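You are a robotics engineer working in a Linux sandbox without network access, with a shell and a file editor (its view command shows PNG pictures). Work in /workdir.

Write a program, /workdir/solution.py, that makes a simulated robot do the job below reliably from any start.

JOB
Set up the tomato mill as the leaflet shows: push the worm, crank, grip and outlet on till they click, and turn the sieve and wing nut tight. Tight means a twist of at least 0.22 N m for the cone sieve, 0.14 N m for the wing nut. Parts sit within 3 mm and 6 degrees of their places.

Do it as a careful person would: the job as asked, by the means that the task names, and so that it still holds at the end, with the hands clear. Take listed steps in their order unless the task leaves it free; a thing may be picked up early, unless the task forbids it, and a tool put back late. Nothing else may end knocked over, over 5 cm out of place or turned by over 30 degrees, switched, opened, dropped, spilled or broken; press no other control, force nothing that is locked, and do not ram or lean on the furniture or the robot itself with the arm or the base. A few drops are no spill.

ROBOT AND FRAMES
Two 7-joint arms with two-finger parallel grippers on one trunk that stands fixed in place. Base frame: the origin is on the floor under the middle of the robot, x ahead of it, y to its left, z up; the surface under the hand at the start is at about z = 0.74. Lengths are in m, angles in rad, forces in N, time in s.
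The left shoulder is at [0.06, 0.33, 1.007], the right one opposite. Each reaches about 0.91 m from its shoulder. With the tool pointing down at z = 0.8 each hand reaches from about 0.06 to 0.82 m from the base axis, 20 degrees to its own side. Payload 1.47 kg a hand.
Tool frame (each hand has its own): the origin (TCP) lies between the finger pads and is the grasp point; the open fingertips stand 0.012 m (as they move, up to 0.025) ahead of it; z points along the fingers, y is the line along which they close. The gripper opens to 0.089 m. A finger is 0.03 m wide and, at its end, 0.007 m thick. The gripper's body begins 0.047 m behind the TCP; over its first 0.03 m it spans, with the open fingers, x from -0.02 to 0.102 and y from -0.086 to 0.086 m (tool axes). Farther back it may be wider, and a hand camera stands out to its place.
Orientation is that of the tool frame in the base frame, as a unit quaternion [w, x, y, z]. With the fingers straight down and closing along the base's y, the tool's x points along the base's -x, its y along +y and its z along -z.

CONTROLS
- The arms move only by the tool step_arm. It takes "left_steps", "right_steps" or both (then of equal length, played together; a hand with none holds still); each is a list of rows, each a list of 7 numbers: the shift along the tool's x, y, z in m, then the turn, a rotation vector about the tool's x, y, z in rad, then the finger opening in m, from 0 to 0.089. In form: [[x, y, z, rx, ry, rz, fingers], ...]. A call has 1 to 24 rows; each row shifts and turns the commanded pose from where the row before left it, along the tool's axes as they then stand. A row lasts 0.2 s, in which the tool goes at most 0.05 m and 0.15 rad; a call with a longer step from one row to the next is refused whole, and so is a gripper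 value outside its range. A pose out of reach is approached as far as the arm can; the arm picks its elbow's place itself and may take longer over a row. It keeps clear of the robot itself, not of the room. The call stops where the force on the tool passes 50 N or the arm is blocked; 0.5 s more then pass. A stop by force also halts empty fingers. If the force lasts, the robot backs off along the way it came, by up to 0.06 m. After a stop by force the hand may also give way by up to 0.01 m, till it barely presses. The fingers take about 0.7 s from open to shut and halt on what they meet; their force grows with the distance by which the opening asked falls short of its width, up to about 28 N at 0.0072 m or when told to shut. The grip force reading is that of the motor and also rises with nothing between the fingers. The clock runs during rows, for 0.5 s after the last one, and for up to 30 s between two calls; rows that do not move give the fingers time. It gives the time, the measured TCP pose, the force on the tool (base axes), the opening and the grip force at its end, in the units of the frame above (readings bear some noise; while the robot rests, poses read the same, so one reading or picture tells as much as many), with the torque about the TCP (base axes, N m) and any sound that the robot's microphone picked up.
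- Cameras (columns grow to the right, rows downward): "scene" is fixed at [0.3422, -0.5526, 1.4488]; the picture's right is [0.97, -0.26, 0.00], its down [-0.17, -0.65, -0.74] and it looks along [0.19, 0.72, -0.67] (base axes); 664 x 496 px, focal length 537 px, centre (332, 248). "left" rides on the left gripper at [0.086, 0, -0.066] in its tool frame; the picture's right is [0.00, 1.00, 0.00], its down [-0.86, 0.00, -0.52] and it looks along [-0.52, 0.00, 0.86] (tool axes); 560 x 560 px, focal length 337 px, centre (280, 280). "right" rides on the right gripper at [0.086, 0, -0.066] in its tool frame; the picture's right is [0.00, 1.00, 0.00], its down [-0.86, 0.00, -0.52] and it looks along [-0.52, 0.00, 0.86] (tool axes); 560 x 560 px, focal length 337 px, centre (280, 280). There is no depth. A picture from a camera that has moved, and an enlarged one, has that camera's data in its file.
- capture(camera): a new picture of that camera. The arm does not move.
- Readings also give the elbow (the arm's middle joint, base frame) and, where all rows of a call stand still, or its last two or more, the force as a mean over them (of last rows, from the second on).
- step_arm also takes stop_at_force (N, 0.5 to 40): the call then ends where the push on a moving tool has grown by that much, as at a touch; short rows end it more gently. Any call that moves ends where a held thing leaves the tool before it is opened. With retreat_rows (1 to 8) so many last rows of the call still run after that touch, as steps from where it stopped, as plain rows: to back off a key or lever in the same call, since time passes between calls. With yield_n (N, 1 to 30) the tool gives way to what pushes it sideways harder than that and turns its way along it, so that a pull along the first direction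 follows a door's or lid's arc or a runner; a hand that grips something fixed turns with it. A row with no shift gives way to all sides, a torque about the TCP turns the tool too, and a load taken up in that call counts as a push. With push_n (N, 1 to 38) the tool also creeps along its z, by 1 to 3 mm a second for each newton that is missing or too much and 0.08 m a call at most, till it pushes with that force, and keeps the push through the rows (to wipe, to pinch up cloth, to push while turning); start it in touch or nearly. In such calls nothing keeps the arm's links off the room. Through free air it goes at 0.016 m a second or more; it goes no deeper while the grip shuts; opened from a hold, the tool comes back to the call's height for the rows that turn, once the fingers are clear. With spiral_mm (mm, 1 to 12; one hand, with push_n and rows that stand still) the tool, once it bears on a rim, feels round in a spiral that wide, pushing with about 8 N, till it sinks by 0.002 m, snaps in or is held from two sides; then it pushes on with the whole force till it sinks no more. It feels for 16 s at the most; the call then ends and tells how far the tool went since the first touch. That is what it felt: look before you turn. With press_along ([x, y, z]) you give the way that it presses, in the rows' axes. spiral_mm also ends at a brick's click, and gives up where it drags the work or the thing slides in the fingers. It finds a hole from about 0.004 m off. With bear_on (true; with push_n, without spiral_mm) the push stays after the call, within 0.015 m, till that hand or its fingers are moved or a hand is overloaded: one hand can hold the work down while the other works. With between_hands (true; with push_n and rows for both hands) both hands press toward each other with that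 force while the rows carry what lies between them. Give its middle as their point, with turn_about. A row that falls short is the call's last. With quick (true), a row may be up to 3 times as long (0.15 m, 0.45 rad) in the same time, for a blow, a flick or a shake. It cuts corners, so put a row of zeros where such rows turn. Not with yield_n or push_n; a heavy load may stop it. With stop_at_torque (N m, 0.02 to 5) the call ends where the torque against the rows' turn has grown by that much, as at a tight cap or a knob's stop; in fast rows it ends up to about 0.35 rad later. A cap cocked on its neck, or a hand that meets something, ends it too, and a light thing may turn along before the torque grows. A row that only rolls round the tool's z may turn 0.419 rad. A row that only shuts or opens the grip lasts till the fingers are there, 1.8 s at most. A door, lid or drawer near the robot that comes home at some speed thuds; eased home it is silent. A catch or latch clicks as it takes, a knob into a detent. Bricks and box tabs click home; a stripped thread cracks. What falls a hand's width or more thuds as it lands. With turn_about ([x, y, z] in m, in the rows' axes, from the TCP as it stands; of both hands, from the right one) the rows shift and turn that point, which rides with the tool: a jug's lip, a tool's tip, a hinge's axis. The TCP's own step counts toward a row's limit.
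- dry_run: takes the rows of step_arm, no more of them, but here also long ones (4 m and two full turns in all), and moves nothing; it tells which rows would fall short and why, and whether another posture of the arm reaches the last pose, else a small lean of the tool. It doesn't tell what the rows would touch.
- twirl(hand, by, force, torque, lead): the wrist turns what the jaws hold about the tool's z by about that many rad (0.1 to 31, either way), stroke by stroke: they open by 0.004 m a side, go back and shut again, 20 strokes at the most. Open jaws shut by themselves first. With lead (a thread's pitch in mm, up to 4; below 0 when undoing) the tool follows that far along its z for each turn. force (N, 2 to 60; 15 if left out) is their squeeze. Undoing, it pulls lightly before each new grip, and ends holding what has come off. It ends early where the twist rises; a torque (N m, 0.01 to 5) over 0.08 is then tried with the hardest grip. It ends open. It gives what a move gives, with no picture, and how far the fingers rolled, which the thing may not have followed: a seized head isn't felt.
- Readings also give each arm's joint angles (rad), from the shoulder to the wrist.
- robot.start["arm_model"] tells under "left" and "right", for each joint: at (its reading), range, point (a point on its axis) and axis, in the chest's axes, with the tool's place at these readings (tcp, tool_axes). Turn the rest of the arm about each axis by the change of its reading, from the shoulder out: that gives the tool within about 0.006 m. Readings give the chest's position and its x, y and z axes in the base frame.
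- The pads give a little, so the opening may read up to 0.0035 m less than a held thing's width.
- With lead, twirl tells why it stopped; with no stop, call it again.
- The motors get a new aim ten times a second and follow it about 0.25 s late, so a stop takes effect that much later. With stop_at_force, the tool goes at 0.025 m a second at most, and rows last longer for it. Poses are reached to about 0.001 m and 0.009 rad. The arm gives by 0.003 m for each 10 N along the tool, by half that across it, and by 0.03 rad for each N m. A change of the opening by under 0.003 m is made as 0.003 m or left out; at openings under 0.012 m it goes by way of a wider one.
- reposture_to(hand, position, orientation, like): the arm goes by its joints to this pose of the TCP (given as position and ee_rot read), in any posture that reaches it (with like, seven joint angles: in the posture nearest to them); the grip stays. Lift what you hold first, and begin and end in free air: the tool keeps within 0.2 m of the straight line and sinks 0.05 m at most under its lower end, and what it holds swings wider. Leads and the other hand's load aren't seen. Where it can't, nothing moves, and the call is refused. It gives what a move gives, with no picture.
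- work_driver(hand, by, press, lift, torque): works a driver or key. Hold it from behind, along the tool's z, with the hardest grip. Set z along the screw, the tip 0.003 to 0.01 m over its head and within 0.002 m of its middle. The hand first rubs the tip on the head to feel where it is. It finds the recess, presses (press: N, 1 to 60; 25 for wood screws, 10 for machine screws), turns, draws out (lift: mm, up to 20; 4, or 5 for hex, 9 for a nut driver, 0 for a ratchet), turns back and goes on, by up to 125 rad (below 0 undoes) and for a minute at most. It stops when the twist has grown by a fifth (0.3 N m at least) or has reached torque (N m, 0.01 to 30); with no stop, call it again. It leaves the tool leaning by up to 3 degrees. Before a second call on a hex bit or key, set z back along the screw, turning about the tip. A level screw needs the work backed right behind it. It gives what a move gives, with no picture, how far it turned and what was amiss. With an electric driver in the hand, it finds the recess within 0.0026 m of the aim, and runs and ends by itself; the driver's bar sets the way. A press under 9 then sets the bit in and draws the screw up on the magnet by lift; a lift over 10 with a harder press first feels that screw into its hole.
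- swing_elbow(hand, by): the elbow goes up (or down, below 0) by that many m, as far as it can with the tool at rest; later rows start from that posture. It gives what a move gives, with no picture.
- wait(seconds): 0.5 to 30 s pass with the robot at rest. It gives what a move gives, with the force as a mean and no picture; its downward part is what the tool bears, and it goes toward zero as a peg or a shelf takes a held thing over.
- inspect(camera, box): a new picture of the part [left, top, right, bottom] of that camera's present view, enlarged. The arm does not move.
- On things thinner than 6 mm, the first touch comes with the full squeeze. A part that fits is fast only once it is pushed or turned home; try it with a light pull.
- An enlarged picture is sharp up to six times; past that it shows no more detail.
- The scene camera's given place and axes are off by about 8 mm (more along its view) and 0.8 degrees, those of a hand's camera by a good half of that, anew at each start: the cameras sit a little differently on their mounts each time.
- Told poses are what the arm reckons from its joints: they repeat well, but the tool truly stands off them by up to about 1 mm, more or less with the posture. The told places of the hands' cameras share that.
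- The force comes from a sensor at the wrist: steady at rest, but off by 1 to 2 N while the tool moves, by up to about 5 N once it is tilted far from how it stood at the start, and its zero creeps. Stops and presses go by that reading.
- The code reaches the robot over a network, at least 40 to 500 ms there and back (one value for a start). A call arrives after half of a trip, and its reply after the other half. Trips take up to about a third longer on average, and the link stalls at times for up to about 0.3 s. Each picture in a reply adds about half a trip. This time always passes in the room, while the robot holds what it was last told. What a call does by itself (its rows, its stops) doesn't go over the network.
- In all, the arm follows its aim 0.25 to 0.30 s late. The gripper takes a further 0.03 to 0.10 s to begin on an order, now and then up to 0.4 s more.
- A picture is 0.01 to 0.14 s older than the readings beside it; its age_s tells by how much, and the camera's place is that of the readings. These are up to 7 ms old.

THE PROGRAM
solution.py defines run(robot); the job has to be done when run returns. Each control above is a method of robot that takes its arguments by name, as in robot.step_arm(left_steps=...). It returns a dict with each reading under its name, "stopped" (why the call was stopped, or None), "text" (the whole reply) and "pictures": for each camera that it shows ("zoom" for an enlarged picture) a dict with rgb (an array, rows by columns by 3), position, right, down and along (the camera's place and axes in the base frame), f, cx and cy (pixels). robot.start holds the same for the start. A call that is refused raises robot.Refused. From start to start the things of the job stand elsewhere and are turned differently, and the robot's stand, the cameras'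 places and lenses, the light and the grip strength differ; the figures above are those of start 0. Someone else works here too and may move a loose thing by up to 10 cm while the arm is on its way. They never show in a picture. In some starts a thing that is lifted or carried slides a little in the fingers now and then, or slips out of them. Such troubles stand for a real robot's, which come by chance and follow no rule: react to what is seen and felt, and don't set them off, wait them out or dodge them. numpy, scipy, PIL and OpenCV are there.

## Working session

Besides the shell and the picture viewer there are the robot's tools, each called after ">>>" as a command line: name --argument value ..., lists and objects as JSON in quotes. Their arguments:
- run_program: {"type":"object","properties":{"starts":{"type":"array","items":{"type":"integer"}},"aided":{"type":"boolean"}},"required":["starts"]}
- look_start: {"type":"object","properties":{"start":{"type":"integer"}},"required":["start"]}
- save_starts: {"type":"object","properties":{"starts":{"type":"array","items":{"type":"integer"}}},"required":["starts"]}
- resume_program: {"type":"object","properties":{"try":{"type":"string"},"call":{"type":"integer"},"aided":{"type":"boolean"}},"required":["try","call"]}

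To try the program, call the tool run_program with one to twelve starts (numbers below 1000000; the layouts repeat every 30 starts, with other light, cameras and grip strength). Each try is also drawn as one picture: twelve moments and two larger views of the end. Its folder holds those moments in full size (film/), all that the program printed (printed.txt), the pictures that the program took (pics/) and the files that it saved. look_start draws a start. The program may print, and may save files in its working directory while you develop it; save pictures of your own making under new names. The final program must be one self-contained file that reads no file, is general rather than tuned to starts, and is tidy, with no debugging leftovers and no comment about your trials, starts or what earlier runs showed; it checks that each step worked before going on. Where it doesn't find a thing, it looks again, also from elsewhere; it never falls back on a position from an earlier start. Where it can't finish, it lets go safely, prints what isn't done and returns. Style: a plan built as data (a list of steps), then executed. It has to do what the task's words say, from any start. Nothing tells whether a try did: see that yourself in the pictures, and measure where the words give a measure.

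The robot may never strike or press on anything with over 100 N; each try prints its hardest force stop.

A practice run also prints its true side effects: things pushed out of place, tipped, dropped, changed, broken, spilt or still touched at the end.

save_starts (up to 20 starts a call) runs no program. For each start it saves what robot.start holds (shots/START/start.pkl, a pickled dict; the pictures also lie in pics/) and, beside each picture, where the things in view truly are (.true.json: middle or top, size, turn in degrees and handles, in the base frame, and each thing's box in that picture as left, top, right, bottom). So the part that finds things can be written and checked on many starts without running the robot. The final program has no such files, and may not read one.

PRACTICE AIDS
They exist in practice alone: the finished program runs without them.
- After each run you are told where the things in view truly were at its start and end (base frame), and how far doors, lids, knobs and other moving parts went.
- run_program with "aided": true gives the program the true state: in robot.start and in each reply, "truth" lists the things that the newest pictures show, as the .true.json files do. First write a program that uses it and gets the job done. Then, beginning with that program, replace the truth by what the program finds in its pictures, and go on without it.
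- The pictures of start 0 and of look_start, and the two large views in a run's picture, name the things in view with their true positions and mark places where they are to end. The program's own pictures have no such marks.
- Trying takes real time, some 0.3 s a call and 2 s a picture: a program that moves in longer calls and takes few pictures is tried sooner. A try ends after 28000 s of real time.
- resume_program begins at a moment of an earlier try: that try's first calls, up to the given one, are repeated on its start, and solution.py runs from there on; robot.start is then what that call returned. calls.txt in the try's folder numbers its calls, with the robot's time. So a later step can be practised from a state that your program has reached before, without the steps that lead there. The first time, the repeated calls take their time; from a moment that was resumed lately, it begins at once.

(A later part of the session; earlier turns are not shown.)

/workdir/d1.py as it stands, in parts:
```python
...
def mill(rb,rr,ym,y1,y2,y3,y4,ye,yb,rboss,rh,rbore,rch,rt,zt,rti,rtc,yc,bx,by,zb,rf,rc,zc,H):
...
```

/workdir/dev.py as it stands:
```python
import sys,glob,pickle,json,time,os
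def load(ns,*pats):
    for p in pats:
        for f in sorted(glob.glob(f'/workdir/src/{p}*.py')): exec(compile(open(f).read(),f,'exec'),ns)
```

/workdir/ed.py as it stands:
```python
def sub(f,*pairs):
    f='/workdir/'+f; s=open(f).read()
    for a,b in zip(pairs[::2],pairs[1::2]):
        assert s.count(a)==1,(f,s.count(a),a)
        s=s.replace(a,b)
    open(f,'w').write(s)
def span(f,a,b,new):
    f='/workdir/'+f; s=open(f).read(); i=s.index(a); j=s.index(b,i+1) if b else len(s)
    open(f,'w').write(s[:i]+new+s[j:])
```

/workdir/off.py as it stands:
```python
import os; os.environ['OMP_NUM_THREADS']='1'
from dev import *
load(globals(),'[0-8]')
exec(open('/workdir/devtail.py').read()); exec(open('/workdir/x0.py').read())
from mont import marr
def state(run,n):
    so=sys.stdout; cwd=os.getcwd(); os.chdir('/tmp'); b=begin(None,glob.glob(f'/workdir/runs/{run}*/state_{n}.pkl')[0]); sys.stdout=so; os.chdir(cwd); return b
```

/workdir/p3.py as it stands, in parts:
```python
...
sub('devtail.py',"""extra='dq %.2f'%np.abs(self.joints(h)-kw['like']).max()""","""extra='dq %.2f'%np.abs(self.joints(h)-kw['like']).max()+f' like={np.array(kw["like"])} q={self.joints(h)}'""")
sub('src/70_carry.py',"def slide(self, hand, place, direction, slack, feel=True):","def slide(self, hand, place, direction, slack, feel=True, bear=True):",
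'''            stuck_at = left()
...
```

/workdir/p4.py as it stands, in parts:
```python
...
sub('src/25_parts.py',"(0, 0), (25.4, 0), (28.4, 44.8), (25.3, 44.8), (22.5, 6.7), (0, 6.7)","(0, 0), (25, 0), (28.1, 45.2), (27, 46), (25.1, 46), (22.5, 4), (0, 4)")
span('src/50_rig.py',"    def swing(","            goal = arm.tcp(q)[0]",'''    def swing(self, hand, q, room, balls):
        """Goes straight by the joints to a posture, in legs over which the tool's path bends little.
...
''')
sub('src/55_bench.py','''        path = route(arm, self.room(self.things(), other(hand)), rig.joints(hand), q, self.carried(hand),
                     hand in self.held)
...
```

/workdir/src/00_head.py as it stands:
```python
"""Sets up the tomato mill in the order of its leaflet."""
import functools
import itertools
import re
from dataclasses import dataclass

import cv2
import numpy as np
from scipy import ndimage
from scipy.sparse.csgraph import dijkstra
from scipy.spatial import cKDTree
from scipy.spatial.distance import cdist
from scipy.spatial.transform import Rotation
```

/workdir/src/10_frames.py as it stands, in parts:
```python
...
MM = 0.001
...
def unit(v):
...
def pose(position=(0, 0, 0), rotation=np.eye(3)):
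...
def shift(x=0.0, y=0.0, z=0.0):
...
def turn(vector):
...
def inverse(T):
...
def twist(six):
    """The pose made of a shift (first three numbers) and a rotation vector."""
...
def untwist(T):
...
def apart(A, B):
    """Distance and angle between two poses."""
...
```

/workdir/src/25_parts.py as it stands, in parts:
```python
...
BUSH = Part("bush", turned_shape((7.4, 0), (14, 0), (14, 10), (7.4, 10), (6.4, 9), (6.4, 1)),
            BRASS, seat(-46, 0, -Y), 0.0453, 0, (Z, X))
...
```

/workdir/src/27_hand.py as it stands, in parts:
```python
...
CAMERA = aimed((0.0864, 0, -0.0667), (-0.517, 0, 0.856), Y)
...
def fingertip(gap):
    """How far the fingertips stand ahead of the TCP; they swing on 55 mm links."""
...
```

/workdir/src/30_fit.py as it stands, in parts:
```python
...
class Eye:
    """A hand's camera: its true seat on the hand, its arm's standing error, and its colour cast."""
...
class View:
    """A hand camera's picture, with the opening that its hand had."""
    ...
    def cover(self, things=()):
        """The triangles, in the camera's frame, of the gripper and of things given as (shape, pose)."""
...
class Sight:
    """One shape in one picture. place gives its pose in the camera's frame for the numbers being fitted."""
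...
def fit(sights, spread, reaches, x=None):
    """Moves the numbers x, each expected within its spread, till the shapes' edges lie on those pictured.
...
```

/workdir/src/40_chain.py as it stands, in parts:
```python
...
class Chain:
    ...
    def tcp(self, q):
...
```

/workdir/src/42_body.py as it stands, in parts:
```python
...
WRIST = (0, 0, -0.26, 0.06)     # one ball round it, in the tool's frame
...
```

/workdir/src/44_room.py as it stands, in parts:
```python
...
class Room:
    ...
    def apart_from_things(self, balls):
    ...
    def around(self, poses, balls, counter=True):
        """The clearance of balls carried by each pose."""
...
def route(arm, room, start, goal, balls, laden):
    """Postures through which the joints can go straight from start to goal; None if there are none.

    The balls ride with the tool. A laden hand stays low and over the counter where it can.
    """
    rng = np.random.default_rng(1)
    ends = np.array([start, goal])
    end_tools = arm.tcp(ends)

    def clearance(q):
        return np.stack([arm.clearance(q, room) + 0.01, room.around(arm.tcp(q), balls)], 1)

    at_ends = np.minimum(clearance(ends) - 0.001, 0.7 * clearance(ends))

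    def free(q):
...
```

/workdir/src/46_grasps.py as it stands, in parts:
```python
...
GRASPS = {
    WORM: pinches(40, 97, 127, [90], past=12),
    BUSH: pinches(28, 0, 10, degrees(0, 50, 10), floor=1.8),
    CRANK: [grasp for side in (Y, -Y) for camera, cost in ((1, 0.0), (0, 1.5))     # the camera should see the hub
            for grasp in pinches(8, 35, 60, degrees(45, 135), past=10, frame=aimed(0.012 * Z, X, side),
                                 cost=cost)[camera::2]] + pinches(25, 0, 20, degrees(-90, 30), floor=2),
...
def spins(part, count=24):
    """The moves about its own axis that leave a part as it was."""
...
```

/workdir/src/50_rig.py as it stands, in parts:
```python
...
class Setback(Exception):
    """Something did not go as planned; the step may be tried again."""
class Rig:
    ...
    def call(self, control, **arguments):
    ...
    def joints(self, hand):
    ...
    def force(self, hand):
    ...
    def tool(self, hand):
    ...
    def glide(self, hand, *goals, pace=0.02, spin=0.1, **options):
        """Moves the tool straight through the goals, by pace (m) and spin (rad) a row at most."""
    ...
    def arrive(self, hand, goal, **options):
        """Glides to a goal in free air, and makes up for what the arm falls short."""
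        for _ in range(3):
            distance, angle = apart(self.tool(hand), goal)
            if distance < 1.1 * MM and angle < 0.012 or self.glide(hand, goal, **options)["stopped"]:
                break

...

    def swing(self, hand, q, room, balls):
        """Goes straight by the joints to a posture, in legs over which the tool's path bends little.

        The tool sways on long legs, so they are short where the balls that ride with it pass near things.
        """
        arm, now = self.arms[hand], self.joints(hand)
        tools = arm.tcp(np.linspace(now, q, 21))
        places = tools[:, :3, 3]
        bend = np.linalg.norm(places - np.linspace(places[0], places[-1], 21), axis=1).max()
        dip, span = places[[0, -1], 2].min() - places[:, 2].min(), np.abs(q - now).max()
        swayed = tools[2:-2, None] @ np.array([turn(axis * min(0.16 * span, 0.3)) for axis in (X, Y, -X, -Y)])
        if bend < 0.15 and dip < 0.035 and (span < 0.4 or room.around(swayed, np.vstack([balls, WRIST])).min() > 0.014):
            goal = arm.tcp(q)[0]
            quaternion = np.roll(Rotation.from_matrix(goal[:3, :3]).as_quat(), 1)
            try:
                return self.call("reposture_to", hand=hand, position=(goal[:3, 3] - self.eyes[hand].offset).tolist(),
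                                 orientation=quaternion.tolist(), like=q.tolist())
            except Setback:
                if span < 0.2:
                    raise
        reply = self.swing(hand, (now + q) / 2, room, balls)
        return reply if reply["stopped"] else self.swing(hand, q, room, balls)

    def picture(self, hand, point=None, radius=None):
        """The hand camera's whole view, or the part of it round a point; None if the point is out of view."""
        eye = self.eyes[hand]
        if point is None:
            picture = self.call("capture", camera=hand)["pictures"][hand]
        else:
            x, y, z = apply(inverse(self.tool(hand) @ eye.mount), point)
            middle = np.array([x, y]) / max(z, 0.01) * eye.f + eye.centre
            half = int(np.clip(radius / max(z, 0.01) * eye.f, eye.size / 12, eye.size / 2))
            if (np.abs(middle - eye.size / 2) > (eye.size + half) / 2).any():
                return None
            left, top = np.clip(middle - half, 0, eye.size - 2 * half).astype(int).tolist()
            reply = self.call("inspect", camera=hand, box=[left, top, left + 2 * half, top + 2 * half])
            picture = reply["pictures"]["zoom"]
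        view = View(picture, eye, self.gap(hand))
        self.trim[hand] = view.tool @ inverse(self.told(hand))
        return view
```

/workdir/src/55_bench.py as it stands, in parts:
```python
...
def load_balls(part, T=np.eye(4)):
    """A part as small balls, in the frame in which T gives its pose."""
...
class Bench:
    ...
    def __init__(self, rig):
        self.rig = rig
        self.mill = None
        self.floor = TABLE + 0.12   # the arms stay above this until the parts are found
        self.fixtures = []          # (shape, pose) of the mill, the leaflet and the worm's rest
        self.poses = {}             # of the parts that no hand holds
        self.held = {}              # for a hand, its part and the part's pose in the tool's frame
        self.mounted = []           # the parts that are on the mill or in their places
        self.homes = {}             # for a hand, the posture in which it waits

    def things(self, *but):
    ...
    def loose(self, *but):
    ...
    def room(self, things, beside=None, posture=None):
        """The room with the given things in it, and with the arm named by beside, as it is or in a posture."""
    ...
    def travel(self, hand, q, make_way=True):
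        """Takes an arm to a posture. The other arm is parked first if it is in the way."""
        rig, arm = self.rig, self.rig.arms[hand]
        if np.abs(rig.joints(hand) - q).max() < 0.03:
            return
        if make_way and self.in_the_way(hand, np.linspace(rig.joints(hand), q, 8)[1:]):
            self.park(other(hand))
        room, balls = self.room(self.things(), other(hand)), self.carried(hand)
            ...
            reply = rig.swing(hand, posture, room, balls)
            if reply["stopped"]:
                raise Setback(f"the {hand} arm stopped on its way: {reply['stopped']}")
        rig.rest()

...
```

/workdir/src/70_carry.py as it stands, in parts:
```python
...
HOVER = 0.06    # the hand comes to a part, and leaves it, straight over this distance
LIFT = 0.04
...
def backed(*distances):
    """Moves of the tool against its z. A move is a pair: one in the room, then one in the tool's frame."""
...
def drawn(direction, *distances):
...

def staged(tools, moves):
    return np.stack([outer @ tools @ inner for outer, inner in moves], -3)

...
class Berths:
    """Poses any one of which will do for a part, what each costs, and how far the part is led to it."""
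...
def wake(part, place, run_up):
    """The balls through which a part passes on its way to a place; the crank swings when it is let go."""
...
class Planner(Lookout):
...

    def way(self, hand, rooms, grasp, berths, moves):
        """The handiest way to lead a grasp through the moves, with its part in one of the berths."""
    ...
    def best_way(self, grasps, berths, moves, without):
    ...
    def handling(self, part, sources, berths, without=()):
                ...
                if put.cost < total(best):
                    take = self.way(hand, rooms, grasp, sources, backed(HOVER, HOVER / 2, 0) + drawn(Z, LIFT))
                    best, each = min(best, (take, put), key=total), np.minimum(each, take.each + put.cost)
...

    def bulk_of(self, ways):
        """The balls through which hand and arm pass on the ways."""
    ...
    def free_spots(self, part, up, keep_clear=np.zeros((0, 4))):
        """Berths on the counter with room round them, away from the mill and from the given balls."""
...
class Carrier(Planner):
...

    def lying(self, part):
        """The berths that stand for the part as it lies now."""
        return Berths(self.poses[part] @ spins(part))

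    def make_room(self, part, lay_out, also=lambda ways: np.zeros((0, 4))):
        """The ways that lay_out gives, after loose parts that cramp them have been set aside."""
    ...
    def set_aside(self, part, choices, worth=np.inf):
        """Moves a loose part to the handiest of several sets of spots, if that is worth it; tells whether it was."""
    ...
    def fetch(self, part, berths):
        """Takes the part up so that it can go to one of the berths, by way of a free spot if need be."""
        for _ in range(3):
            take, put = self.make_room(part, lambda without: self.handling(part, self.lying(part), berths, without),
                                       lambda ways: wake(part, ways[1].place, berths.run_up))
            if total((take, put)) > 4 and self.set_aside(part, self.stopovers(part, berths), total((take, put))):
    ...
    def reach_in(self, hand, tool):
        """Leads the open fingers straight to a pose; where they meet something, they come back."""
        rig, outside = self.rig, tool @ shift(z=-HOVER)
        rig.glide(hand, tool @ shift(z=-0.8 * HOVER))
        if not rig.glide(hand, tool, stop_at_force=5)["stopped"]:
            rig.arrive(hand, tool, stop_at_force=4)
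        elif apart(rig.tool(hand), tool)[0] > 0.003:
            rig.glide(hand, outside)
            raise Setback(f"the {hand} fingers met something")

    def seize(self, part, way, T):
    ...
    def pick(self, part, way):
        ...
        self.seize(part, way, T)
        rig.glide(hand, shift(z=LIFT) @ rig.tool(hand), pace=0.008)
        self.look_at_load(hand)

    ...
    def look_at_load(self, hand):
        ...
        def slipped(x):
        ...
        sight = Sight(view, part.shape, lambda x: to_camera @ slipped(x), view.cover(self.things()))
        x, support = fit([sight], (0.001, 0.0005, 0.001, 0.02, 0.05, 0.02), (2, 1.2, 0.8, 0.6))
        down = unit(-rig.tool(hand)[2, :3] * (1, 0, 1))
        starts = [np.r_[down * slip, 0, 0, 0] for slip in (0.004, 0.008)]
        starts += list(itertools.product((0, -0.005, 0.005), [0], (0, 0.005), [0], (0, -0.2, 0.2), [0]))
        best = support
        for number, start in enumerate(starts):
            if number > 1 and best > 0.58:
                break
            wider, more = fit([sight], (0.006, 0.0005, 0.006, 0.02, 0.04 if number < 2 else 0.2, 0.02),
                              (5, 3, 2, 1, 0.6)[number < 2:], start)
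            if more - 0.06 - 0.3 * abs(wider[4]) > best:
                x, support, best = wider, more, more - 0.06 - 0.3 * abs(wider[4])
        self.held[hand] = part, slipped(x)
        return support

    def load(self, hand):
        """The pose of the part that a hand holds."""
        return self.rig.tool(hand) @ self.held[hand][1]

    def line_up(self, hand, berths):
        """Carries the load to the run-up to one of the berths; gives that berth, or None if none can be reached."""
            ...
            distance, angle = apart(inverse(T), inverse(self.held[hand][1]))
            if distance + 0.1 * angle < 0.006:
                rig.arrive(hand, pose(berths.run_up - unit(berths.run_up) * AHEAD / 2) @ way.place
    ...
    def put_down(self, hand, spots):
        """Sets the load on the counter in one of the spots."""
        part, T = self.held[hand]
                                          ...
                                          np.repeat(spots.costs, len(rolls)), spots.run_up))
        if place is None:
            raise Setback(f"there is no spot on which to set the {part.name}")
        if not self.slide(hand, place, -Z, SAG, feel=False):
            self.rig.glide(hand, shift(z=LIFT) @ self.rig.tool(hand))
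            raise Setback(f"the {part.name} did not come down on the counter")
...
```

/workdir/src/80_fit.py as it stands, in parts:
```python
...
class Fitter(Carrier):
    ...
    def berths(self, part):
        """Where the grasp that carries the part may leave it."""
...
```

View /workdir/v/m1.png

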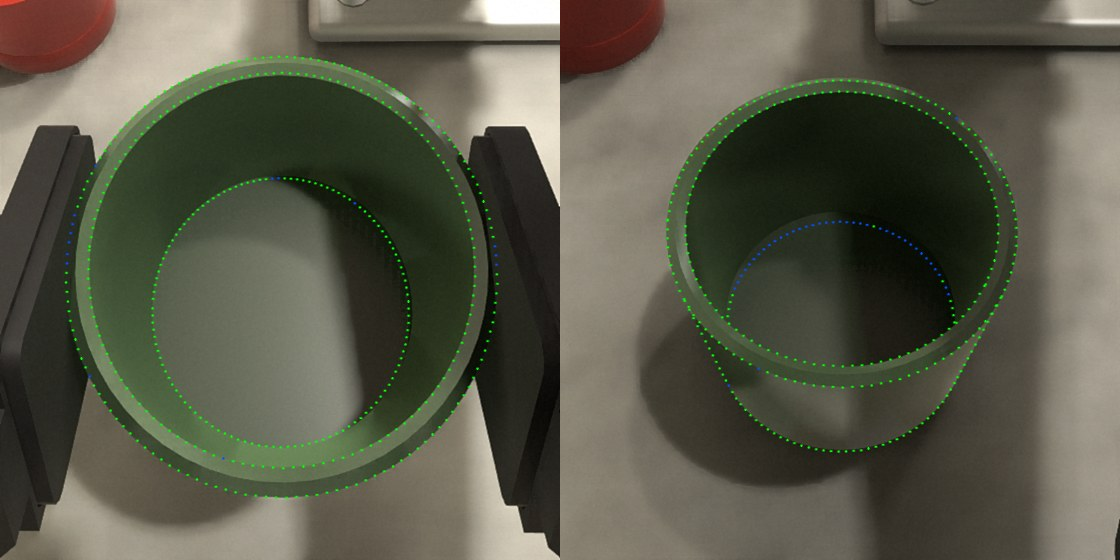

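```bash
cd /workdir && python mont.py v/m1.png 3 0.75 runs/054_start8/pics/126_zoom.png runs/054_start8/127_load_bush.jpg runs/054_start8/160_load_bush.jpg runs/054_start5/pics/106_zoom.png runs/054_start5/107_load_bush.jpg runs/054_start5/115_load_bush.jpg; grep -E "close_look .* bush" runs/054_start[58]/log.txt | cut -c1-150; grep -h -B0 -A1 "load bush" runs/049*/log.txt runs/054_start[4679]/log.txt | grep -v "^--" | cut -c1-150
```

```text
runs/054_start5/log.txt:[ 35] close_look right bush 0.79 [ 586.8  -171.31  744.65] moved [0.52 0.  ]
runs/054_start5/log.txt:[ 99] close_look right bush 0.9 [ 588.15 -172.12  744.62] moved [1.57 0.  ]
runs/054_start5/log.txt:[130] close_look right bush 0.54 [329.64 238.56 744.79] moved [0.66 0.  ]
runs/054_start5/log.txt:[134] close_look right bush 0.56 [329.71 238.5  744.64] moved [0.19 0.  ]
runs/054_start8/log.txt:[ 42] close_look right bush 0.71 [545.28 125.8  744.72] moved [0.44 0.  ]
runs/054_start8/log.txt:[119] close_look right bush 0.84 [545.59 128.32 744.61] moved [2.54 0.  ]
runs/054_start8/log.txt:[149] close_look right bush 0.9 [489.89 149.62 744.8 ] moved [0.92 0.  ]
runs/054_start8/log.txt:[151] close_look right bush 0.9 [489.9  149.69 744.67] moved [0.14 0.  ]
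[141] load bush 0.884039994054247 change in tool [ 0.02  0.03 -0.51 -0.09 -0.08  0.06] middle [  -8.32 -110.11  -85.17]
[141] TRUTH brass bush [  -9.46 -110.07  -85.  ] yaw -16.0 tilt 0 {}
[146] load bush 0.8743696285650031 change in tool [ 0.01 -0.09  0.    0.06  0.23 -0.1 ] middle [  -0.29 -108.73   -0.23]
[146] TRUTH brass bush [   0.54 -109.07    1.  ] yaw -180.0 tilt 90 {}
[147] load bush 0.8812751844546978 change in tool [-0.72 -0.11  0.07 -0.26  0.52  0.1 ] middle [  61.05 -101.94  -84.92]
[147] TRUTH brass bush [  60.3  -103.39  -84.47] yaw 73.0 tilt 0 {}
[151] load bush 0.8737806111007111 change in tool [-0.22  0.12  0.28  0.05 -0.11  0.09] middle [   0.66 -107.35   -0.79]
[151] TRUTH brass bush [   0.3  -107.39    1.53] yaw -3.0 tilt 89 {}
[209] load bush 0.8976435048987353 change in tool [-0.12  0.06 -0.54  0.18  0.12 -0.16] middle [-115.08 -192.26  -84.63]
[209] TRUTH brass bush [-115.   -190.95  -84.42] yaw 92.0 tilt 0 {}
[213] load bush 0.8997388660926288 change in tool [-0.18  0.05  0.14  0.09  0.27 -0.08] middle [   0.36 -108.4     0.28]
[213] TRUTH brass bush [  -0.   -107.95    1.58] yaw 174.0 tilt 90 {}
[124] load bush 0.865960070083683 change in tool [-0.13  0.14 -0.42  0.2   0.42 -0.1 ] middle [ -86.95 -169.38  -85.01]
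[124] TRUTH brass bush [ -87.29 -169.41  -84.47] yaw -157.0 tilt 0 {}
[147] load bush 0.8764460572921421 change in tool [-1.25  0.08  1.3   0.16  2.77 -0.06] middle [ -76.38 -109.75  -86.06]
[147] TRUTH brass bush [ -77.29 -109.41  -85.47] yaw 28.0 tilt 177 {}
[152] load bush 0.8774849820464861 change in tool [-0.37  0.05  0.35  0.05 -0.01  0.06] middle [  -0.36 -106.66   -1.  ]
[152] TRUTH brass bush [  -0.29 -108.41    0.53] yaw 0.0 tilt 90 {}
[ 96] load bush 0.8813330141801125 change in tool [-0.41  0.03  0.75  0.07  0.1  -0.02] middle [-222.63 -137.22  -85.08]
[ 96] TRUTH brass bush [-223.2  -135.92  -84.32] yaw 161.0 tilt 0 {}
[101] load bush 0.904345149881721 change in tool [-0.09  0.03  0.08  0.01  0.16 -0.02] middle [   0.36 -109.23   -0.8 ]
[101] TRUTH brass bush [  -0.2  -108.92   -0.32] yaw 180.0 tilt 90 {}
[104] load bush 0.8728005986043839 change in tool [ 0.01 -0.11 -0.25 -0.22 -0.17  0.13] middle [-202.8  -143.13  -84.98]
[104] TRUTH brass bush [-204.26 -141.62  -85.77] yaw -7.0 tilt 0 {}
[109] load bush 0.8873794738867627 change in tool [ 0.08  0.02 -0.28  0.11  0.26 -0.14] middle [  -0.45 -107.56   -0.4 ]
[109] TRUTH brass bush [  -0.26 -106.62    1.23] yaw 0.0 tilt 90 {}
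[114] load bush 0.8921376378819054 change in tool [-0.12  0.12 -0.21  0.36  0.26 -0.27] middle [-156.78  -64.86  -84.5 ]
[114] TRUTH brass bush [-156.94  -64.32  -84.53] yaw 61.0 tilt 0 {}
[119] load bush 0.8950355300968968 change in tool [ 0.15  0.02 -0.22  0.01  0.26  0.04] middle [   0.84 -106.98   -0.16]
[119] TRUTH brass bush [   1.06 -107.32    0.47] yaw 0.0 tilt 90 {}Traceback (most recent call last):
  File "/workdir/mont.py", line 13, in <module>
    mont(sys.argv[4:],sys.argv[1],int(sys.argv[2]),float(sys.argv[3]))
    ~~~~^^^^^^^^^^^^^^^^^^^^^^^^^^^^^^^^^^^^^^^^^^^^^^^^^^^^^^^^^^^^^^
  File "/workdir/mont.py", line 4, in mont
    ims=[Image.open(f).convert('RGB') for f in files]
         ~~~~~~~~~~^^^
    fp = builtins.open(filename, "rb")
FileNotFoundError: [Errno 2] No such file or directory: 'runs/054_start8/pics/126_zoom.png'
```

View /workdir/v/m1.png

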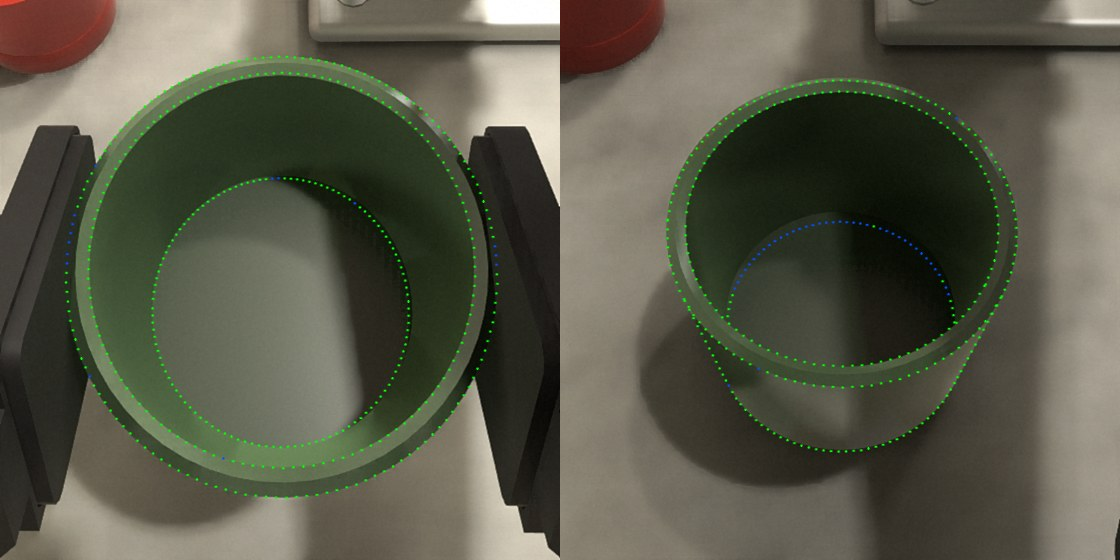

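```bash
cd /workdir && ls runs/054_start8/pics | grep png | tr '\n' ' '; python mont.py v/m1.png 3 0.75 runs/054_start8/119_look_bush.jpg runs/054_start8/127_load_bush.jpg runs/054_start8/160_load_bush.jpg runs/054_start5/099_look_bush.jpg runs/054_start5/107_load_bush.jpg runs/054_start5/118_load_bush.jpg; grep -h "> pick (bush" runs/054_start[58]/log.txt runs/054_start[679]/log.txt
```

```text
000_left.png 000_right.png 000_scene.png 001_left.png 002_right.png 008_right.png 009_zoom.png 017_right.png 018_zoom.png 028_left.png 029_zoom.png 034_left.png 035_zoom.png 040_left.png 043_right.png 045_zoom.png 046_zoom.png 047_zoom.png 048_zoom.png 050_zoom.png 051_zoom.png 052_zoom.png 053_zoom.png 055_zoom.png 057_zoom.png 059_zoom.png 066_zoom.png 068_left.png 069_right.png 070_zoom.png 076_zoom.png 081_zoom.png 088_zoom.png 093_zoom.png 094_left.png 095_right.png 101_zoom.png 106_zoom.png 117_zoom.png 125_zoom.png 138_zoom.png 145_zoom.png 146_right.png 147_left.png 148_zoom.png 154_zoom.png 159_zoom.png 162_zoom.png 166_zoom.png 171_zoom.png 178_zoom.png 180_zoom.png 181_right.png 182_zoom.png 183_left.png 184_zoom.png 190_zoom.png 194_zoom.png 201_zoom.png 208_zoom.png 209_left.png 210_right.png 211_zoom.png 217_zoom.png 222_zoom.png 231_zoom.png 245_zoom.png 260_zoom.png 275_zoom.png 281_zoom.png 282_right.png 283_left.png 288_zoom.png 299_zoom.png 305_zoom.png 306_zoom.png 307_zoom.png 308_zoom.png 309_zoom.png [ 89] > pick (bush Way(2.11 right w28 tilt40 at [  87. -191. -130.] z [ 0.62 -0.17 -0.77]))
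[130] > pick (bush Way(0.45 right w28 tilt40 at [-170.  219. -130.] z [ 0.    0.64 -0.77]))
[113] > pick (bush Way(0.59 right w28 tilt40 at [-155.  -43. -130.] z [-0.17  0.62 -0.77]))
[149] > pick (bush Way(0.44 right w28 tilt40 at [-211.  -20. -130.] z [ 0.56 -0.32 -0.77]))
[ 82] > pick (bush Way(0.56 right w28 tilt40 at [-224. -137. -130.] z [ 0.45 -0.45 -0.77]))
[ 88] > pick (bush Way(0.64 right w28 tilt40 at [-205. -143. -130.] z [ 0.56 -0.32 -0.77]))
[101] > pick (bush Way(0.48 right w28 tilt40 at [-157.  -64. -130.] z [ 0.32 -0.56 -0.77]))
```

View /workdir/v/m1.png

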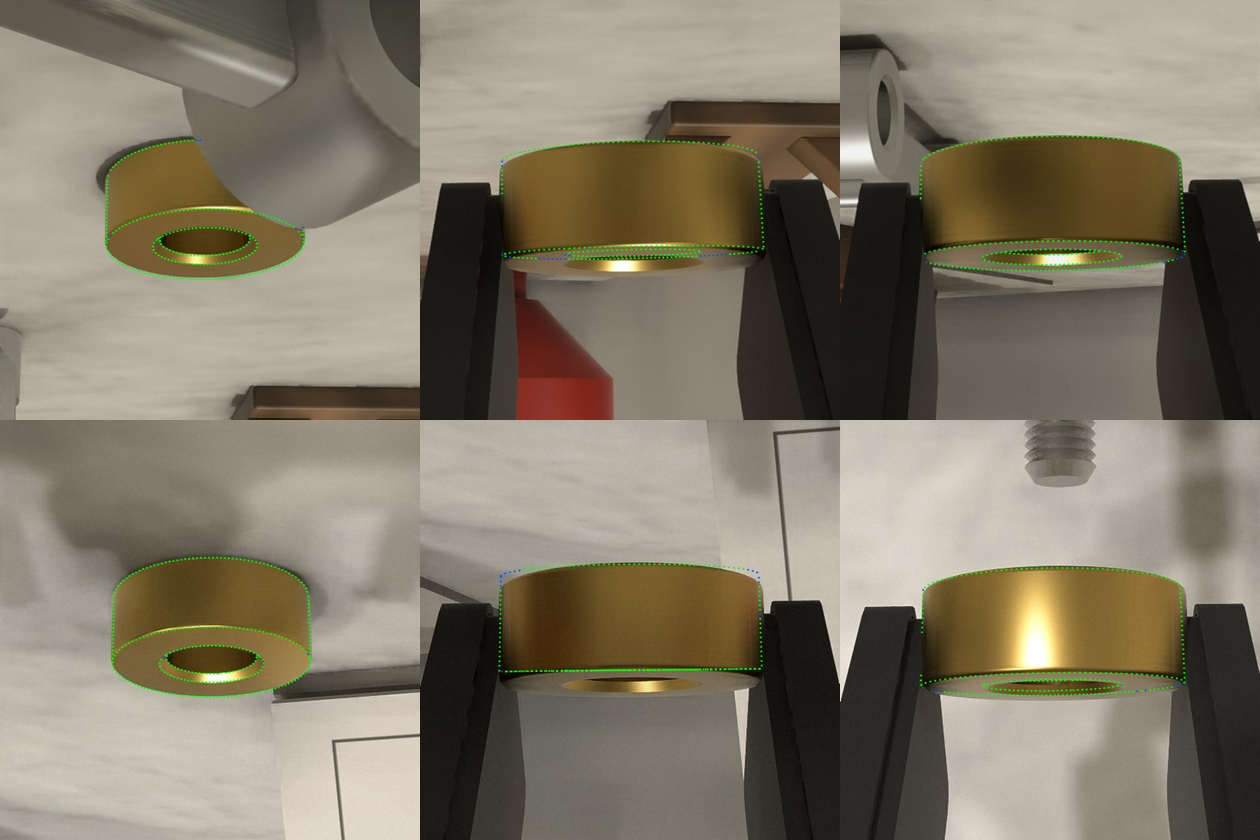

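```bash
cd /workdir && cat >> off.py <<'E'
def pic(f):
    d=json.load(open(f[:-4]+'.json')); d['rgb']=np.array(Image.open(f).convert('RGB')); return d
def mkeye(d):
    e=Eye.__new__(Eye); e.__dict__.update(d); return e
def runviews(r,only=None):
    d=sorted(glob.glob(f'/workdir/runs/{r}*'))[-1]; fs=[f for f in sorted(glob.glob(d+'/pics/*.png'),key=lambda f:int(os.path.basename(f).split('_')[0])) if '/000_' not in f]
    M=pickle.load(open(d+'/meta.pkl','rb')); fs=fs[-len(M):]
    return {m['n']:View(pic(f),mkeye(m['eye']),m['gap']) for m,f in zip(M,fs) if m and (only is None or m['n'] in only)}
E
cat > t22.py <<'E'
from off import *
part=BUSH
for run,ns in (('054_start8',(127,132,160)),('054_start5',(107,112))):
  for n,view in runviews(run,ns).items():
    T=inverse(GRASPS[BUSH][8].tool); T2=inverse(GRASPS[BUSH][9].tool)
    if abs((inverse(CAMERA)@T)[2,2])>abs((inverse(CAMERA)@T2)[2,2]): T=T2
    to_camera, pads = inverse(view.eye.mount), shift(z=fingertip(view.gap) - 0.012)
    sl=lambda x:pads @ twist(x) @ inverse(pads) @ T
    sight = Sight(view, part.shape, lambda x: to_camera @ sl(x), view.cover())
    U=np.repeat((1000,57.3),3)
    print(run,n,untwist(inverse(CAMERA)@view.eye.mount)*U)
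    for dx,dz in ((0,0),(1,-1),(-1,1),(1.5,-1.5),(-1.5,1.5),(.5,.5),(-.5,-.5),(1,1),(-1,-1)):
        x,s=fit([sight], (0.001, 0.0005, 0.001, 0.02, 0.05, 0.02), (2, 1.2, 0.8, 0.6),np.r_[dx,0,dz,0,0,0]*MM); x2,s2=fit([sight], (0.002, 0.0005, 0.002, 0.002, 0.002, 0.002), (2, 1.2),np.r_[dx,0,dz,0,0,0]*MM);  x2,s2=fit([sight], (0.002, 0.0005, 0.002, 0.02, 0.05, 0.02), (0.8,0.6,0.6),x2); print('  ',dx,dz,x*U,'%.2f'%s,x2*U,'%.2f'%s2)
E
python t22.py
```

```text
054_start8 127 [-5.02652437 -2.26243773 -1.60753319 -0.06424087  0.44947497  0.42727877]
   0 0 [-0.73815921  0.09709825  1.8289899   0.43753641  4.23324091 -0.35358515] 0.78 [-0.07671523 -0.04782566 -0.7380475   0.29982728  0.02633863 -0.22397548] 0.89
   1 -1 [-0.76126774  0.1030802   1.85369425  0.38700612  4.2159     -0.30776709] 0.78 [-0.07576999 -0.0490725  -0.73995167  0.30106624  0.02758337 -0.22478097] 0.89
   -1 1 [-0.74062234  0.08969964  1.82481801  0.38942548  4.22148694 -0.30897724] 0.78 [-0.07367431 -0.04750709 -0.74211357  0.30066598  0.0298264  -0.22533715] 0.89
   1.5 -1.5 [-0.73655758  0.08911545  1.8282069   0.41020104  4.21886647 -0.33066668] 0.78 [-0.08213545 -0.04876732 -0.73244318  0.3004074   0.0256881  -0.22551881] 0.89
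   -1.5 1.5 [-0.74120388  0.09050958  1.83147973  0.40514076  4.22825791 -0.32489003] 0.78 [-0.07754125 -0.04737416 -0.73749248  0.30087377  0.02692059 -0.22532738] 0.89
   0.5 0.5 [-0.59657255  0.00918331  0.26621099  0.48205755  1.19946626 -0.44177542] 0.82 [-0.08054342 -0.04790737 -0.73429798  0.30321773  0.02581856 -0.22535745] 0.89
   -0.5 -0.5 [-0.15559016 -0.04517001 -0.64926558  0.29213029  0.0097312  -0.20747006] 0.89 [-0.07369103 -0.04772503 -0.742076    0.30002966  0.02969863 -0.22516872] 0.89
   1 1 [-0.58118438  0.008465    0.26292318  0.49428895  1.23251206 -0.44592605] 0.82 [-0.07818474 -0.04931682 -0.73758569  0.29990957  0.02954325 -0.22112573] 0.89
   -1 -1 [-0.15948    -0.04541893 -0.64615717  0.29251175  0.00784085 -0.2085129 ] 0.89 [-0.05678636 -0.0434655  -0.76007189  0.29828797  0.03469053 -0.21985151] 0.89
054_start8 132 [-5.02652437 -2.26243773 -1.60753319 -0.06424087  0.44947497  0.42727877]
   0 0 [-0.67529016 -0.15886018 -0.04422033  0.10061862  0.38002495 -0.21100986] 0.89 [ 0.13521716  0.04071909 -0.965475    0.18556525  0.1651989  -0.12464017] 0.89
   1 -1 [-0.65396735 -0.12852937 -0.08655597  0.11460693  0.33486218 -0.20415753] 0.89 [ 0.13178939  0.03818429 -0.96159058  0.18802075  0.16299468 -0.12507795] 0.89
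   -1 1 [-0.92119796 -0.07637014  2.11544577  0.12561099  4.49534564 -0.17072104] 0.80 [ 0.12596811  0.03962444 -0.95566053  0.18834845  0.1618932  -0.12714708] 0.89
   1.5 -1.5 [-0.66761028 -0.14772142 -0.06777381  0.11715521  0.35376948 -0.2200354 ] 0.89 [ 0.1322849   0.03840903 -0.96214172  0.18755189  0.1634883  -0.12524284] 0.89
   -1.5 1.5 [-0.87234706 -0.07613352  2.03411962  0.10643204  4.48298016 -0.15714079] 0.80 [ 0.12921378  0.03810234 -0.95910606  0.18816203  0.16336959 -0.12735028] 0.89
   0.5 0.5 [ 0.02695547  0.04650157 -0.84427115  0.19846361  0.13840717 -0.1081031 ] 0.89 [ 0.12743491  0.04392435 -0.95706547  0.18569819  0.16247672 -0.12515437] 0.89
   -0.5 -0.5 [ 0.01455862  0.05702701 -0.83063034  0.18924144  0.12625289 -0.10796344] 0.89 [ 0.13013338  0.03808578 -0.96020263  0.18780281  0.16487816 -0.1272211 ] 0.89
   1 1 [ 0.02234192  0.0334379  -0.83932399  0.20508802  0.13289278 -0.11843237] 0.89 [ 0.13286988  0.0382858  -0.96291505  0.18723416  0.16280295 -0.12560954] 0.89
   -1 -1 [ 0.02144467  0.05382328 -0.8376849   0.18917995  0.1318172  -0.10439586] 0.89 [ 0.12762369  0.03661852 -0.95732977  0.18819524  0.16099692 -0.1263047 ] 0.89
054_start8 160 [-5.02652437 -2.26243773 -1.60753319 -0.06424087  0.44947497  0.42727877]
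   0 0 [ 0.14289927 -0.05472211 -0.05251842  0.05547516  0.38504365 -0.03272598] 0.91 [ 0.19845015 -0.06101302 -0.11029492  0.03628125  0.40168407 -0.03497509] 0.91
   1 -1 [ 0.10380858 -0.07012636 -0.01096022  0.0646199   0.36861919 -0.05089527] 0.91 [ 0.20564678 -0.05817546 -0.1184497   0.03632375  0.40258081 -0.03375054] 0.91
   -1 1 [ 0.12394375 -0.06289393 -0.03201616  0.05875246  0.37458238 -0.04232653] 0.91 [ 0.19354402 -0.05890898 -0.10575749  0.03878547  0.40418554 -0.03805675] 0.91
   1.5 -1.5 [ 0.14217192 -0.05627731 -0.05180633  0.05202188  0.38633745 -0.03029762] 0.91 [ 0.19009006 -0.05993542 -0.10197821  0.04089287  0.39840998 -0.03846187] 0.91
   -1.5 1.5 [ 0.09730145 -0.06941991 -0.00400082  0.06368652  0.3683552  -0.04994518] 0.91 [ 0.19929284 -0.05899872 -0.11224369  0.04058465  0.40239581 -0.04198783] 0.91
   0.5 0.5 [ 0.09407225 -0.06831507 -0.00110581  0.06614589  0.36865692 -0.05076839] 0.91 [ 0.20719521 -0.05834108 -0.11993449  0.03662721  0.40498128 -0.03343462] 0.91
   -0.5 -0.5 [ 0.13114876 -0.05769445 -0.04056598  0.05809152  0.38504767 -0.03296609] 0.91 [ 0.21061211 -0.05735752 -0.12386832  0.03582571  0.40516043 -0.03205506] 0.91
   1 1 [-0.27851685 -0.24142236  2.36228296 -0.23273643  4.96300231  0.07829164] 0.80 [ 0.20419527 -0.06088283 -0.11770864  0.03875536  0.40529471 -0.03713272] 0.91
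   -1 -1 [ 0.1331585  -0.05778991 -0.04274597  0.05688867  0.38413109 -0.03408683] 0.91 [ 0.20186062 -0.05988678 -0.11431419  0.03631784  0.40083679 -0.0338809 ] 0.91
054_start5 107 [ 1.53809333 -2.1773327  -1.72520945  0.21091594  0.0514718   0.38963491]
   0 0 [-0.99410066 -0.07184348  2.40401808  0.08224859  5.07854208 -0.16559563] 0.82 [ 0.00684653  0.08800511 -0.74804459  0.14360041  0.41459368 -0.06625092] 0.88
   1 -1 [-0.24361    -0.02743181  2.24402599  0.09695167  7.08350042 -0.15427839] 0.86 [ 0.00209391  0.08213471 -0.74378081  0.14787339  0.40914304 -0.08249722] 0.88
   -1 1 [-0.66565787 -0.07378961  2.56553124  0.04117131  6.63595008 -0.14836611] 0.86 [-0.00075553  0.08753844 -0.74008807  0.14973556  0.40220121 -0.07923973] 0.88
   1.5 -1.5 [-0.55763391 -0.06850572  2.50559054  0.06285327  6.82338206 -0.15793577] 0.86 [ 0.00221086  0.08847118 -0.74216634  0.14296387  0.41395854 -0.06782162] 0.88
   -1.5 1.5 [-0.50839676 -0.06437963  2.47372355  0.07042168  6.90041323 -0.15779348] 0.86 [ 0.00996247  0.07938902 -0.75022196  0.14658021  0.41681498 -0.07776932] 0.88
   0.5 0.5 [-0.83507275 -0.02259193  0.4681874   0.07764727  1.22132471 -0.17249553] 0.85 [ 0.00635803  0.08854271 -0.74704442  0.14335104  0.41579726 -0.06640189] 0.88
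   -0.5 -0.5 [-0.09917776  0.08737448 -0.63015229  0.13276075  0.38671362 -0.0698498 ] 0.89 [ 0.00684759  0.07969285 -0.74779879  0.14834092  0.4101237  -0.08323276] 0.88
   1 1 [-0.87612421 -0.03147352  0.49824734  0.05080528  1.18056742 -0.16633236] 0.85 [ 0.00389502  0.08123834 -0.74514725  0.14807857  0.40928215 -0.08057923] 0.88
   -1 -1 [-0.09758104  0.09004826 -0.63222053  0.133091    0.38900085 -0.06591334] 0.89 [ 0.01354953  0.07568957 -0.75460024  0.14783778  0.41637697 -0.08654559] 0.88
054_start5 112 [ 1.53809333 -2.1773327  -1.72520945  0.21091594  0.0514718   0.38963491]
   0 0 [-0.51546736 -0.1716295  -0.05719     0.17612626  0.93677453 -0.28487004] 0.88 [ 0.09813254 -0.00918291 -0.86085155  0.26367959  0.50843564 -0.23276437] 0.89
   1 -1 [-0.51879036 -0.17916456 -0.09212041  0.18750619  0.83321111 -0.30654664] 0.88 [ 0.11471804 -0.00896719 -0.87876033  0.26451761  0.51179826 -0.22882318] 0.89
   -1 1 [-0.70469396 -0.1870707   1.86284519  0.211035    4.66763229 -0.28023755] 0.81 [ 1.14432438e-01  2.28089486e-04 -8.78294566e-01  2.61280049e-01
  5.11166339e-01 -2.19219141e-01] 0.89
   1.5 -1.5 [-0.49637171 -0.18343725 -0.06343093  0.16455956  0.97725703 -0.27988971] 0.88 [ 0.11323483 -0.00757084 -0.87696507  0.26651013  0.51366609 -0.23037648] 0.89
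   -1.5 1.5 [ 0.05792536 -0.03191817 -0.81294031  0.26538836  0.49576522 -0.25053709] 0.89 [ 0.11367996 -0.00884187 -0.87748481  0.26483852  0.51147459 -0.22858313] 0.89
   0.5 0.5 [ 0.05181271  0.0091675  -0.8074363   0.25515521  0.48778919 -0.1954996 ] 0.89 [ 0.12212397  0.0020634  -0.88650327  0.26326471  0.51344833 -0.21699981] 0.89
   -0.5 -0.5 [ 0.01573842 -0.01314692 -0.76655316  0.28279027  0.48328332 -0.24048384] 0.89 [ 0.10294732 -0.00336563 -0.86579481  0.2637164   0.51004793 -0.22563033] 0.89
   1 1 [ 0.04306677 -0.0032888  -0.79615941  0.28233498  0.4919695  -0.21958073] 0.89 [ 0.10829432 -0.00445015 -0.87160973  0.2652518   0.51158278 -0.22713365] 0.89
   -1 -1 [ 0.06242041 -0.00538107 -0.81820042  0.26804287  0.49748483 -0.23162529] 0.89 [ 0.12874885 -0.00522573 -0.89449331  0.26417336  0.51530907 -0.22315986] 0.89
```

```bash
cd /workdir && python - <<'E'
from ed import *
span('src/70_carry.py','''        x, support = fit([sight], (0.001, 0.0005, 0.001, 0.02, 0.05, 0.02)''','''    def load(self, hand):''','''        down = unit(-rig.tool(hand)[2, :3] * (1, 0, 1))
        unturned, _ = fit([sight], (0.002, 0.0005, 0.002, 0.002, 0.002, 0.002), (2, 1.2))
        # Each guess: where to begin, how far it may slide and turn from there, the reaches, and a handicap.
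        guesses = [(unturned, 0.002, 0.05, (0.8, 0.6, 0.6), 0.0), (None, 0.001, 0.05, (2, 1.2, 0.8, 0.6), 0.01)]
        guesses += [(np.r_[down * slip, 0, 0, 0], 0.006, 0.04, (3, 2, 1, 0.6), 0.06) for slip in (0.004, 0.008)]
        guesses += [((x, 0, z, 0, angle, 0), 0.006, 0.2, (5, 3, 2, 1, 0.6), 0.06)
                    for x, z, angle in itertools.product((0, -0.005, 0.005), (0, 0.005), (0, -0.2, 0.2))]
        best = -1.0, 0.0, unturned
        for number, (start, slide, swivel, reaches, handicap) in enumerate(guesses):
            if number > 3 and best[0] > 0.58:
                break
            x, support = fit([sight], (slide, 0.0005, slide, 0.02, swivel, 0.02), reaches, start)
            best = max(best, (support - handicap - 0.3 * abs(x[4]), support, x), key=lambda entry: entry[0])
        self.held[hand] = part, slipped(best[2])
        return best[1]

''')
sub('src/70_carry.py',
'''def staged(tools, moves):''','''TAKING = backed(HOVER, HOVER / 2, 0) + drawn(Z, LIFT / 2, LIFT)


def staged(tools, moves):''',
'''sources, backed(HOVER, HOVER / 2, 0) + drawn(Z, LIFT))''','''sources, TAKING)''',
'''    def bulk_of(self, ways):''','''    def boxed_in(self, part):
        """The loose parts that would be hard to take up once this part is on the mill."""
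        def effort(each):
            return self.best_way(GRASPS[each], self.lying(each), TAKING, self.loose()).cost

        mounted = part.shape, self.mill @ part.seat
        now = {each: effort(each) for each in self.loose(part)
               if self.room([mounted]).apart_from_things(load_balls(each, self.poses[each])) < 0.11}
        self.fixtures.append(mounted)
        harder = [each for each in now if effort(each) > max(0.9, now[each] + 0.4)]
        self.fixtures.pop()
        return harder

    def bulk_of(self, ways):''',
'''    def lying(self, part):
        """The berths that stand for the part as it lies now."""
        return Berths(self.poses[part] @ spins(part))

''','',
'''    def way(self, hand, rooms, grasp, berths, moves):''','''    def lying(self, part):
        """The berths that stand for the part as it lies now."""
        return Berths(self.poses[part] @ spins(part))

    def way(self, hand, rooms, grasp, berths, moves):''',
'''by way of a free spot if need be."""
''','''by way of a free spot if need be."""
        for each in self.boxed_in(part) if part.travel else ():
            self.set_aside(each, [self.free_spots(each, each.ups[0], wake(part, berths.poses[0], berths.run_up))])
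''',
'''        if not rig.glide(hand, tool, stop_at_force=5)["stopped"]:
            rig.arrive(hand, tool, stop_at_force=4)
        elif apart(rig.tool(hand), tool)[0] > 0.003:
            rig.glide(hand, outside)
            raise Setback(f"the {hand} fingers met something")
''','''        if not rig.glide(hand, tool, stop_at_force=5)["stopped"]:
            rig.arrive(hand, tool, stop_at_force=4)
        if apart(rig.tool(hand), tool)[0] > 0.003:
            rig.glide(hand, outside)
            raise Setback(f"the {hand} fingers did not get where they should close")
''',
'''where they meet something, they come back''','''if they don't get there, they come back''',
'''        rig.glide(hand, shift(z=LIFT) @ rig.tool(hand), pace=0.008)
''','''        self.taken_from[part] = self.load(hand)
        if rig.glide(hand, shift(z=LIFT) @ rig.tool(hand), pace=0.005, stop_at_force=8)["stopped"]:
            rig.give_way(hand)
''',
'''        if place is None:
            raise Setback(f"there is no spot''','''        if place is None:
            place = self.line_up(hand, Berths(self.taken_from[part][None], 0.0, LIFT * Z))
        if place is None:
            raise Setback(f"there is no spot''',
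'''"""Sets the load on the counter in one of the spots."""''','''"""Sets the load down in one of the spots, or else where it was taken from."""''',
'''        for _ in range(3):
            part, T = self.held[hand]
            grasp =''','''        for allowed in (0.006, 0.006, 0.009, 0.012):
            part, T = self.held[hand]
            grasp =''',
'''if distance + 0.1 * angle < 0.006:''','''if distance + 0.1 * angle < allowed:''')
sub('src/55_bench.py','''        self.mounted = []  ''','''        self.taken_from = {}        # for a part, its pose when it was last picked up
        self.mounted = []  ''',
'''            if reply["stopped"]:
                raise''','''            if reply["stopped"]:
                rig.give_way(hand)
                raise''')
span('src/50_rig.py','''    def swing(self''','''    def picture(''','''    def give_way(self, hand):
        """Backs a hand away from whatever presses on it."""
        push = self.force(hand) - self.idle[hand]
        if np.linalg.norm(push) > 4:
            self.glide(hand, pose(unit(push) * 0.008) @ self.tool(hand), pace=0.004)

    def swing(self, hand, q, room, balls):
        """Goes straight by the joints to a posture, in legs over which the tool's path bends little.

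        The tool sways on long legs, so they are short where the balls that ride with it pass near things.
        The tightest legs, and those that the robot refuses, are felt along row by row.
        """
        arm, now = self.arms[hand], self.joints(hand)
        tools = arm.tcp(np.linspace(now, q, 21))
        places = tools[:, :3, 3]
        bend = np.linalg.norm(places - np.linspace(places[0], places[-1], 21), axis=1).max()
        dip, span = places[[0, -1], 2].min() - places[:, 2].min(), np.abs(q - now).max()
        swayed = tools[2:-2, None] @ np.array([turn(axis * min(0.16 * span, 0.3)) for axis in (X, Y, -X, -Y)])
        clearance = room.around(swayed, np.vstack([balls, WRIST])).min()
        if bend < 0.15 and dip < 0.035 and clearance > (0.014 if span > 0.4 else 0.005):
            quaternion = np.roll(Rotation.from_matrix(tools[-1, :3, :3]).as_quat(), 1)
            with contextlib.suppress(Setback):
                return self.call("reposture_to", hand=hand, position=(places[-1] - self.eyes[hand].offset).tolist(),
                                 orientation=quaternion.tolist(), like=q.tolist())
        distance, angle = apart(tools[0], tools[-1])
        if span < 0.4 or distance + bend + 0.2 * angle < 0.04:
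            return self.glide(hand, *tools[10::10], pace=0.005, spin=0.04, stop_at_force=8)
        reply = self.swing(hand, (now + q) / 2, room, balls)
        return reply if reply["stopped"] else self.swing(hand, q, room, balls)

''')
sub('src/00_head.py','import functools','import contextlib\nimport functools')
sub('src/44_room.py','''    rng = np.random.default_rng(1)
''','''    rng = np.random.default_rng()
''')
E
grep -n "def swing" -A28 src/50_rig.py | tail -8
```

```text
120-        reply = self.swing(hand, (now + q) / 2, room, balls)
121-        return reply if reply["stopped"] else self.swing(hand, q, room, balls)
122-
123-    def picture(self, hand, point=None, radius=None):
124-        """The hand camera's whole view, or the part of it round a point; None if the point is out of view."""
125-        eye = self.eyes[hand]
126-        if point is None:
127-            picture = self.call("capture", camera=hand)["pictures"][hand]
```

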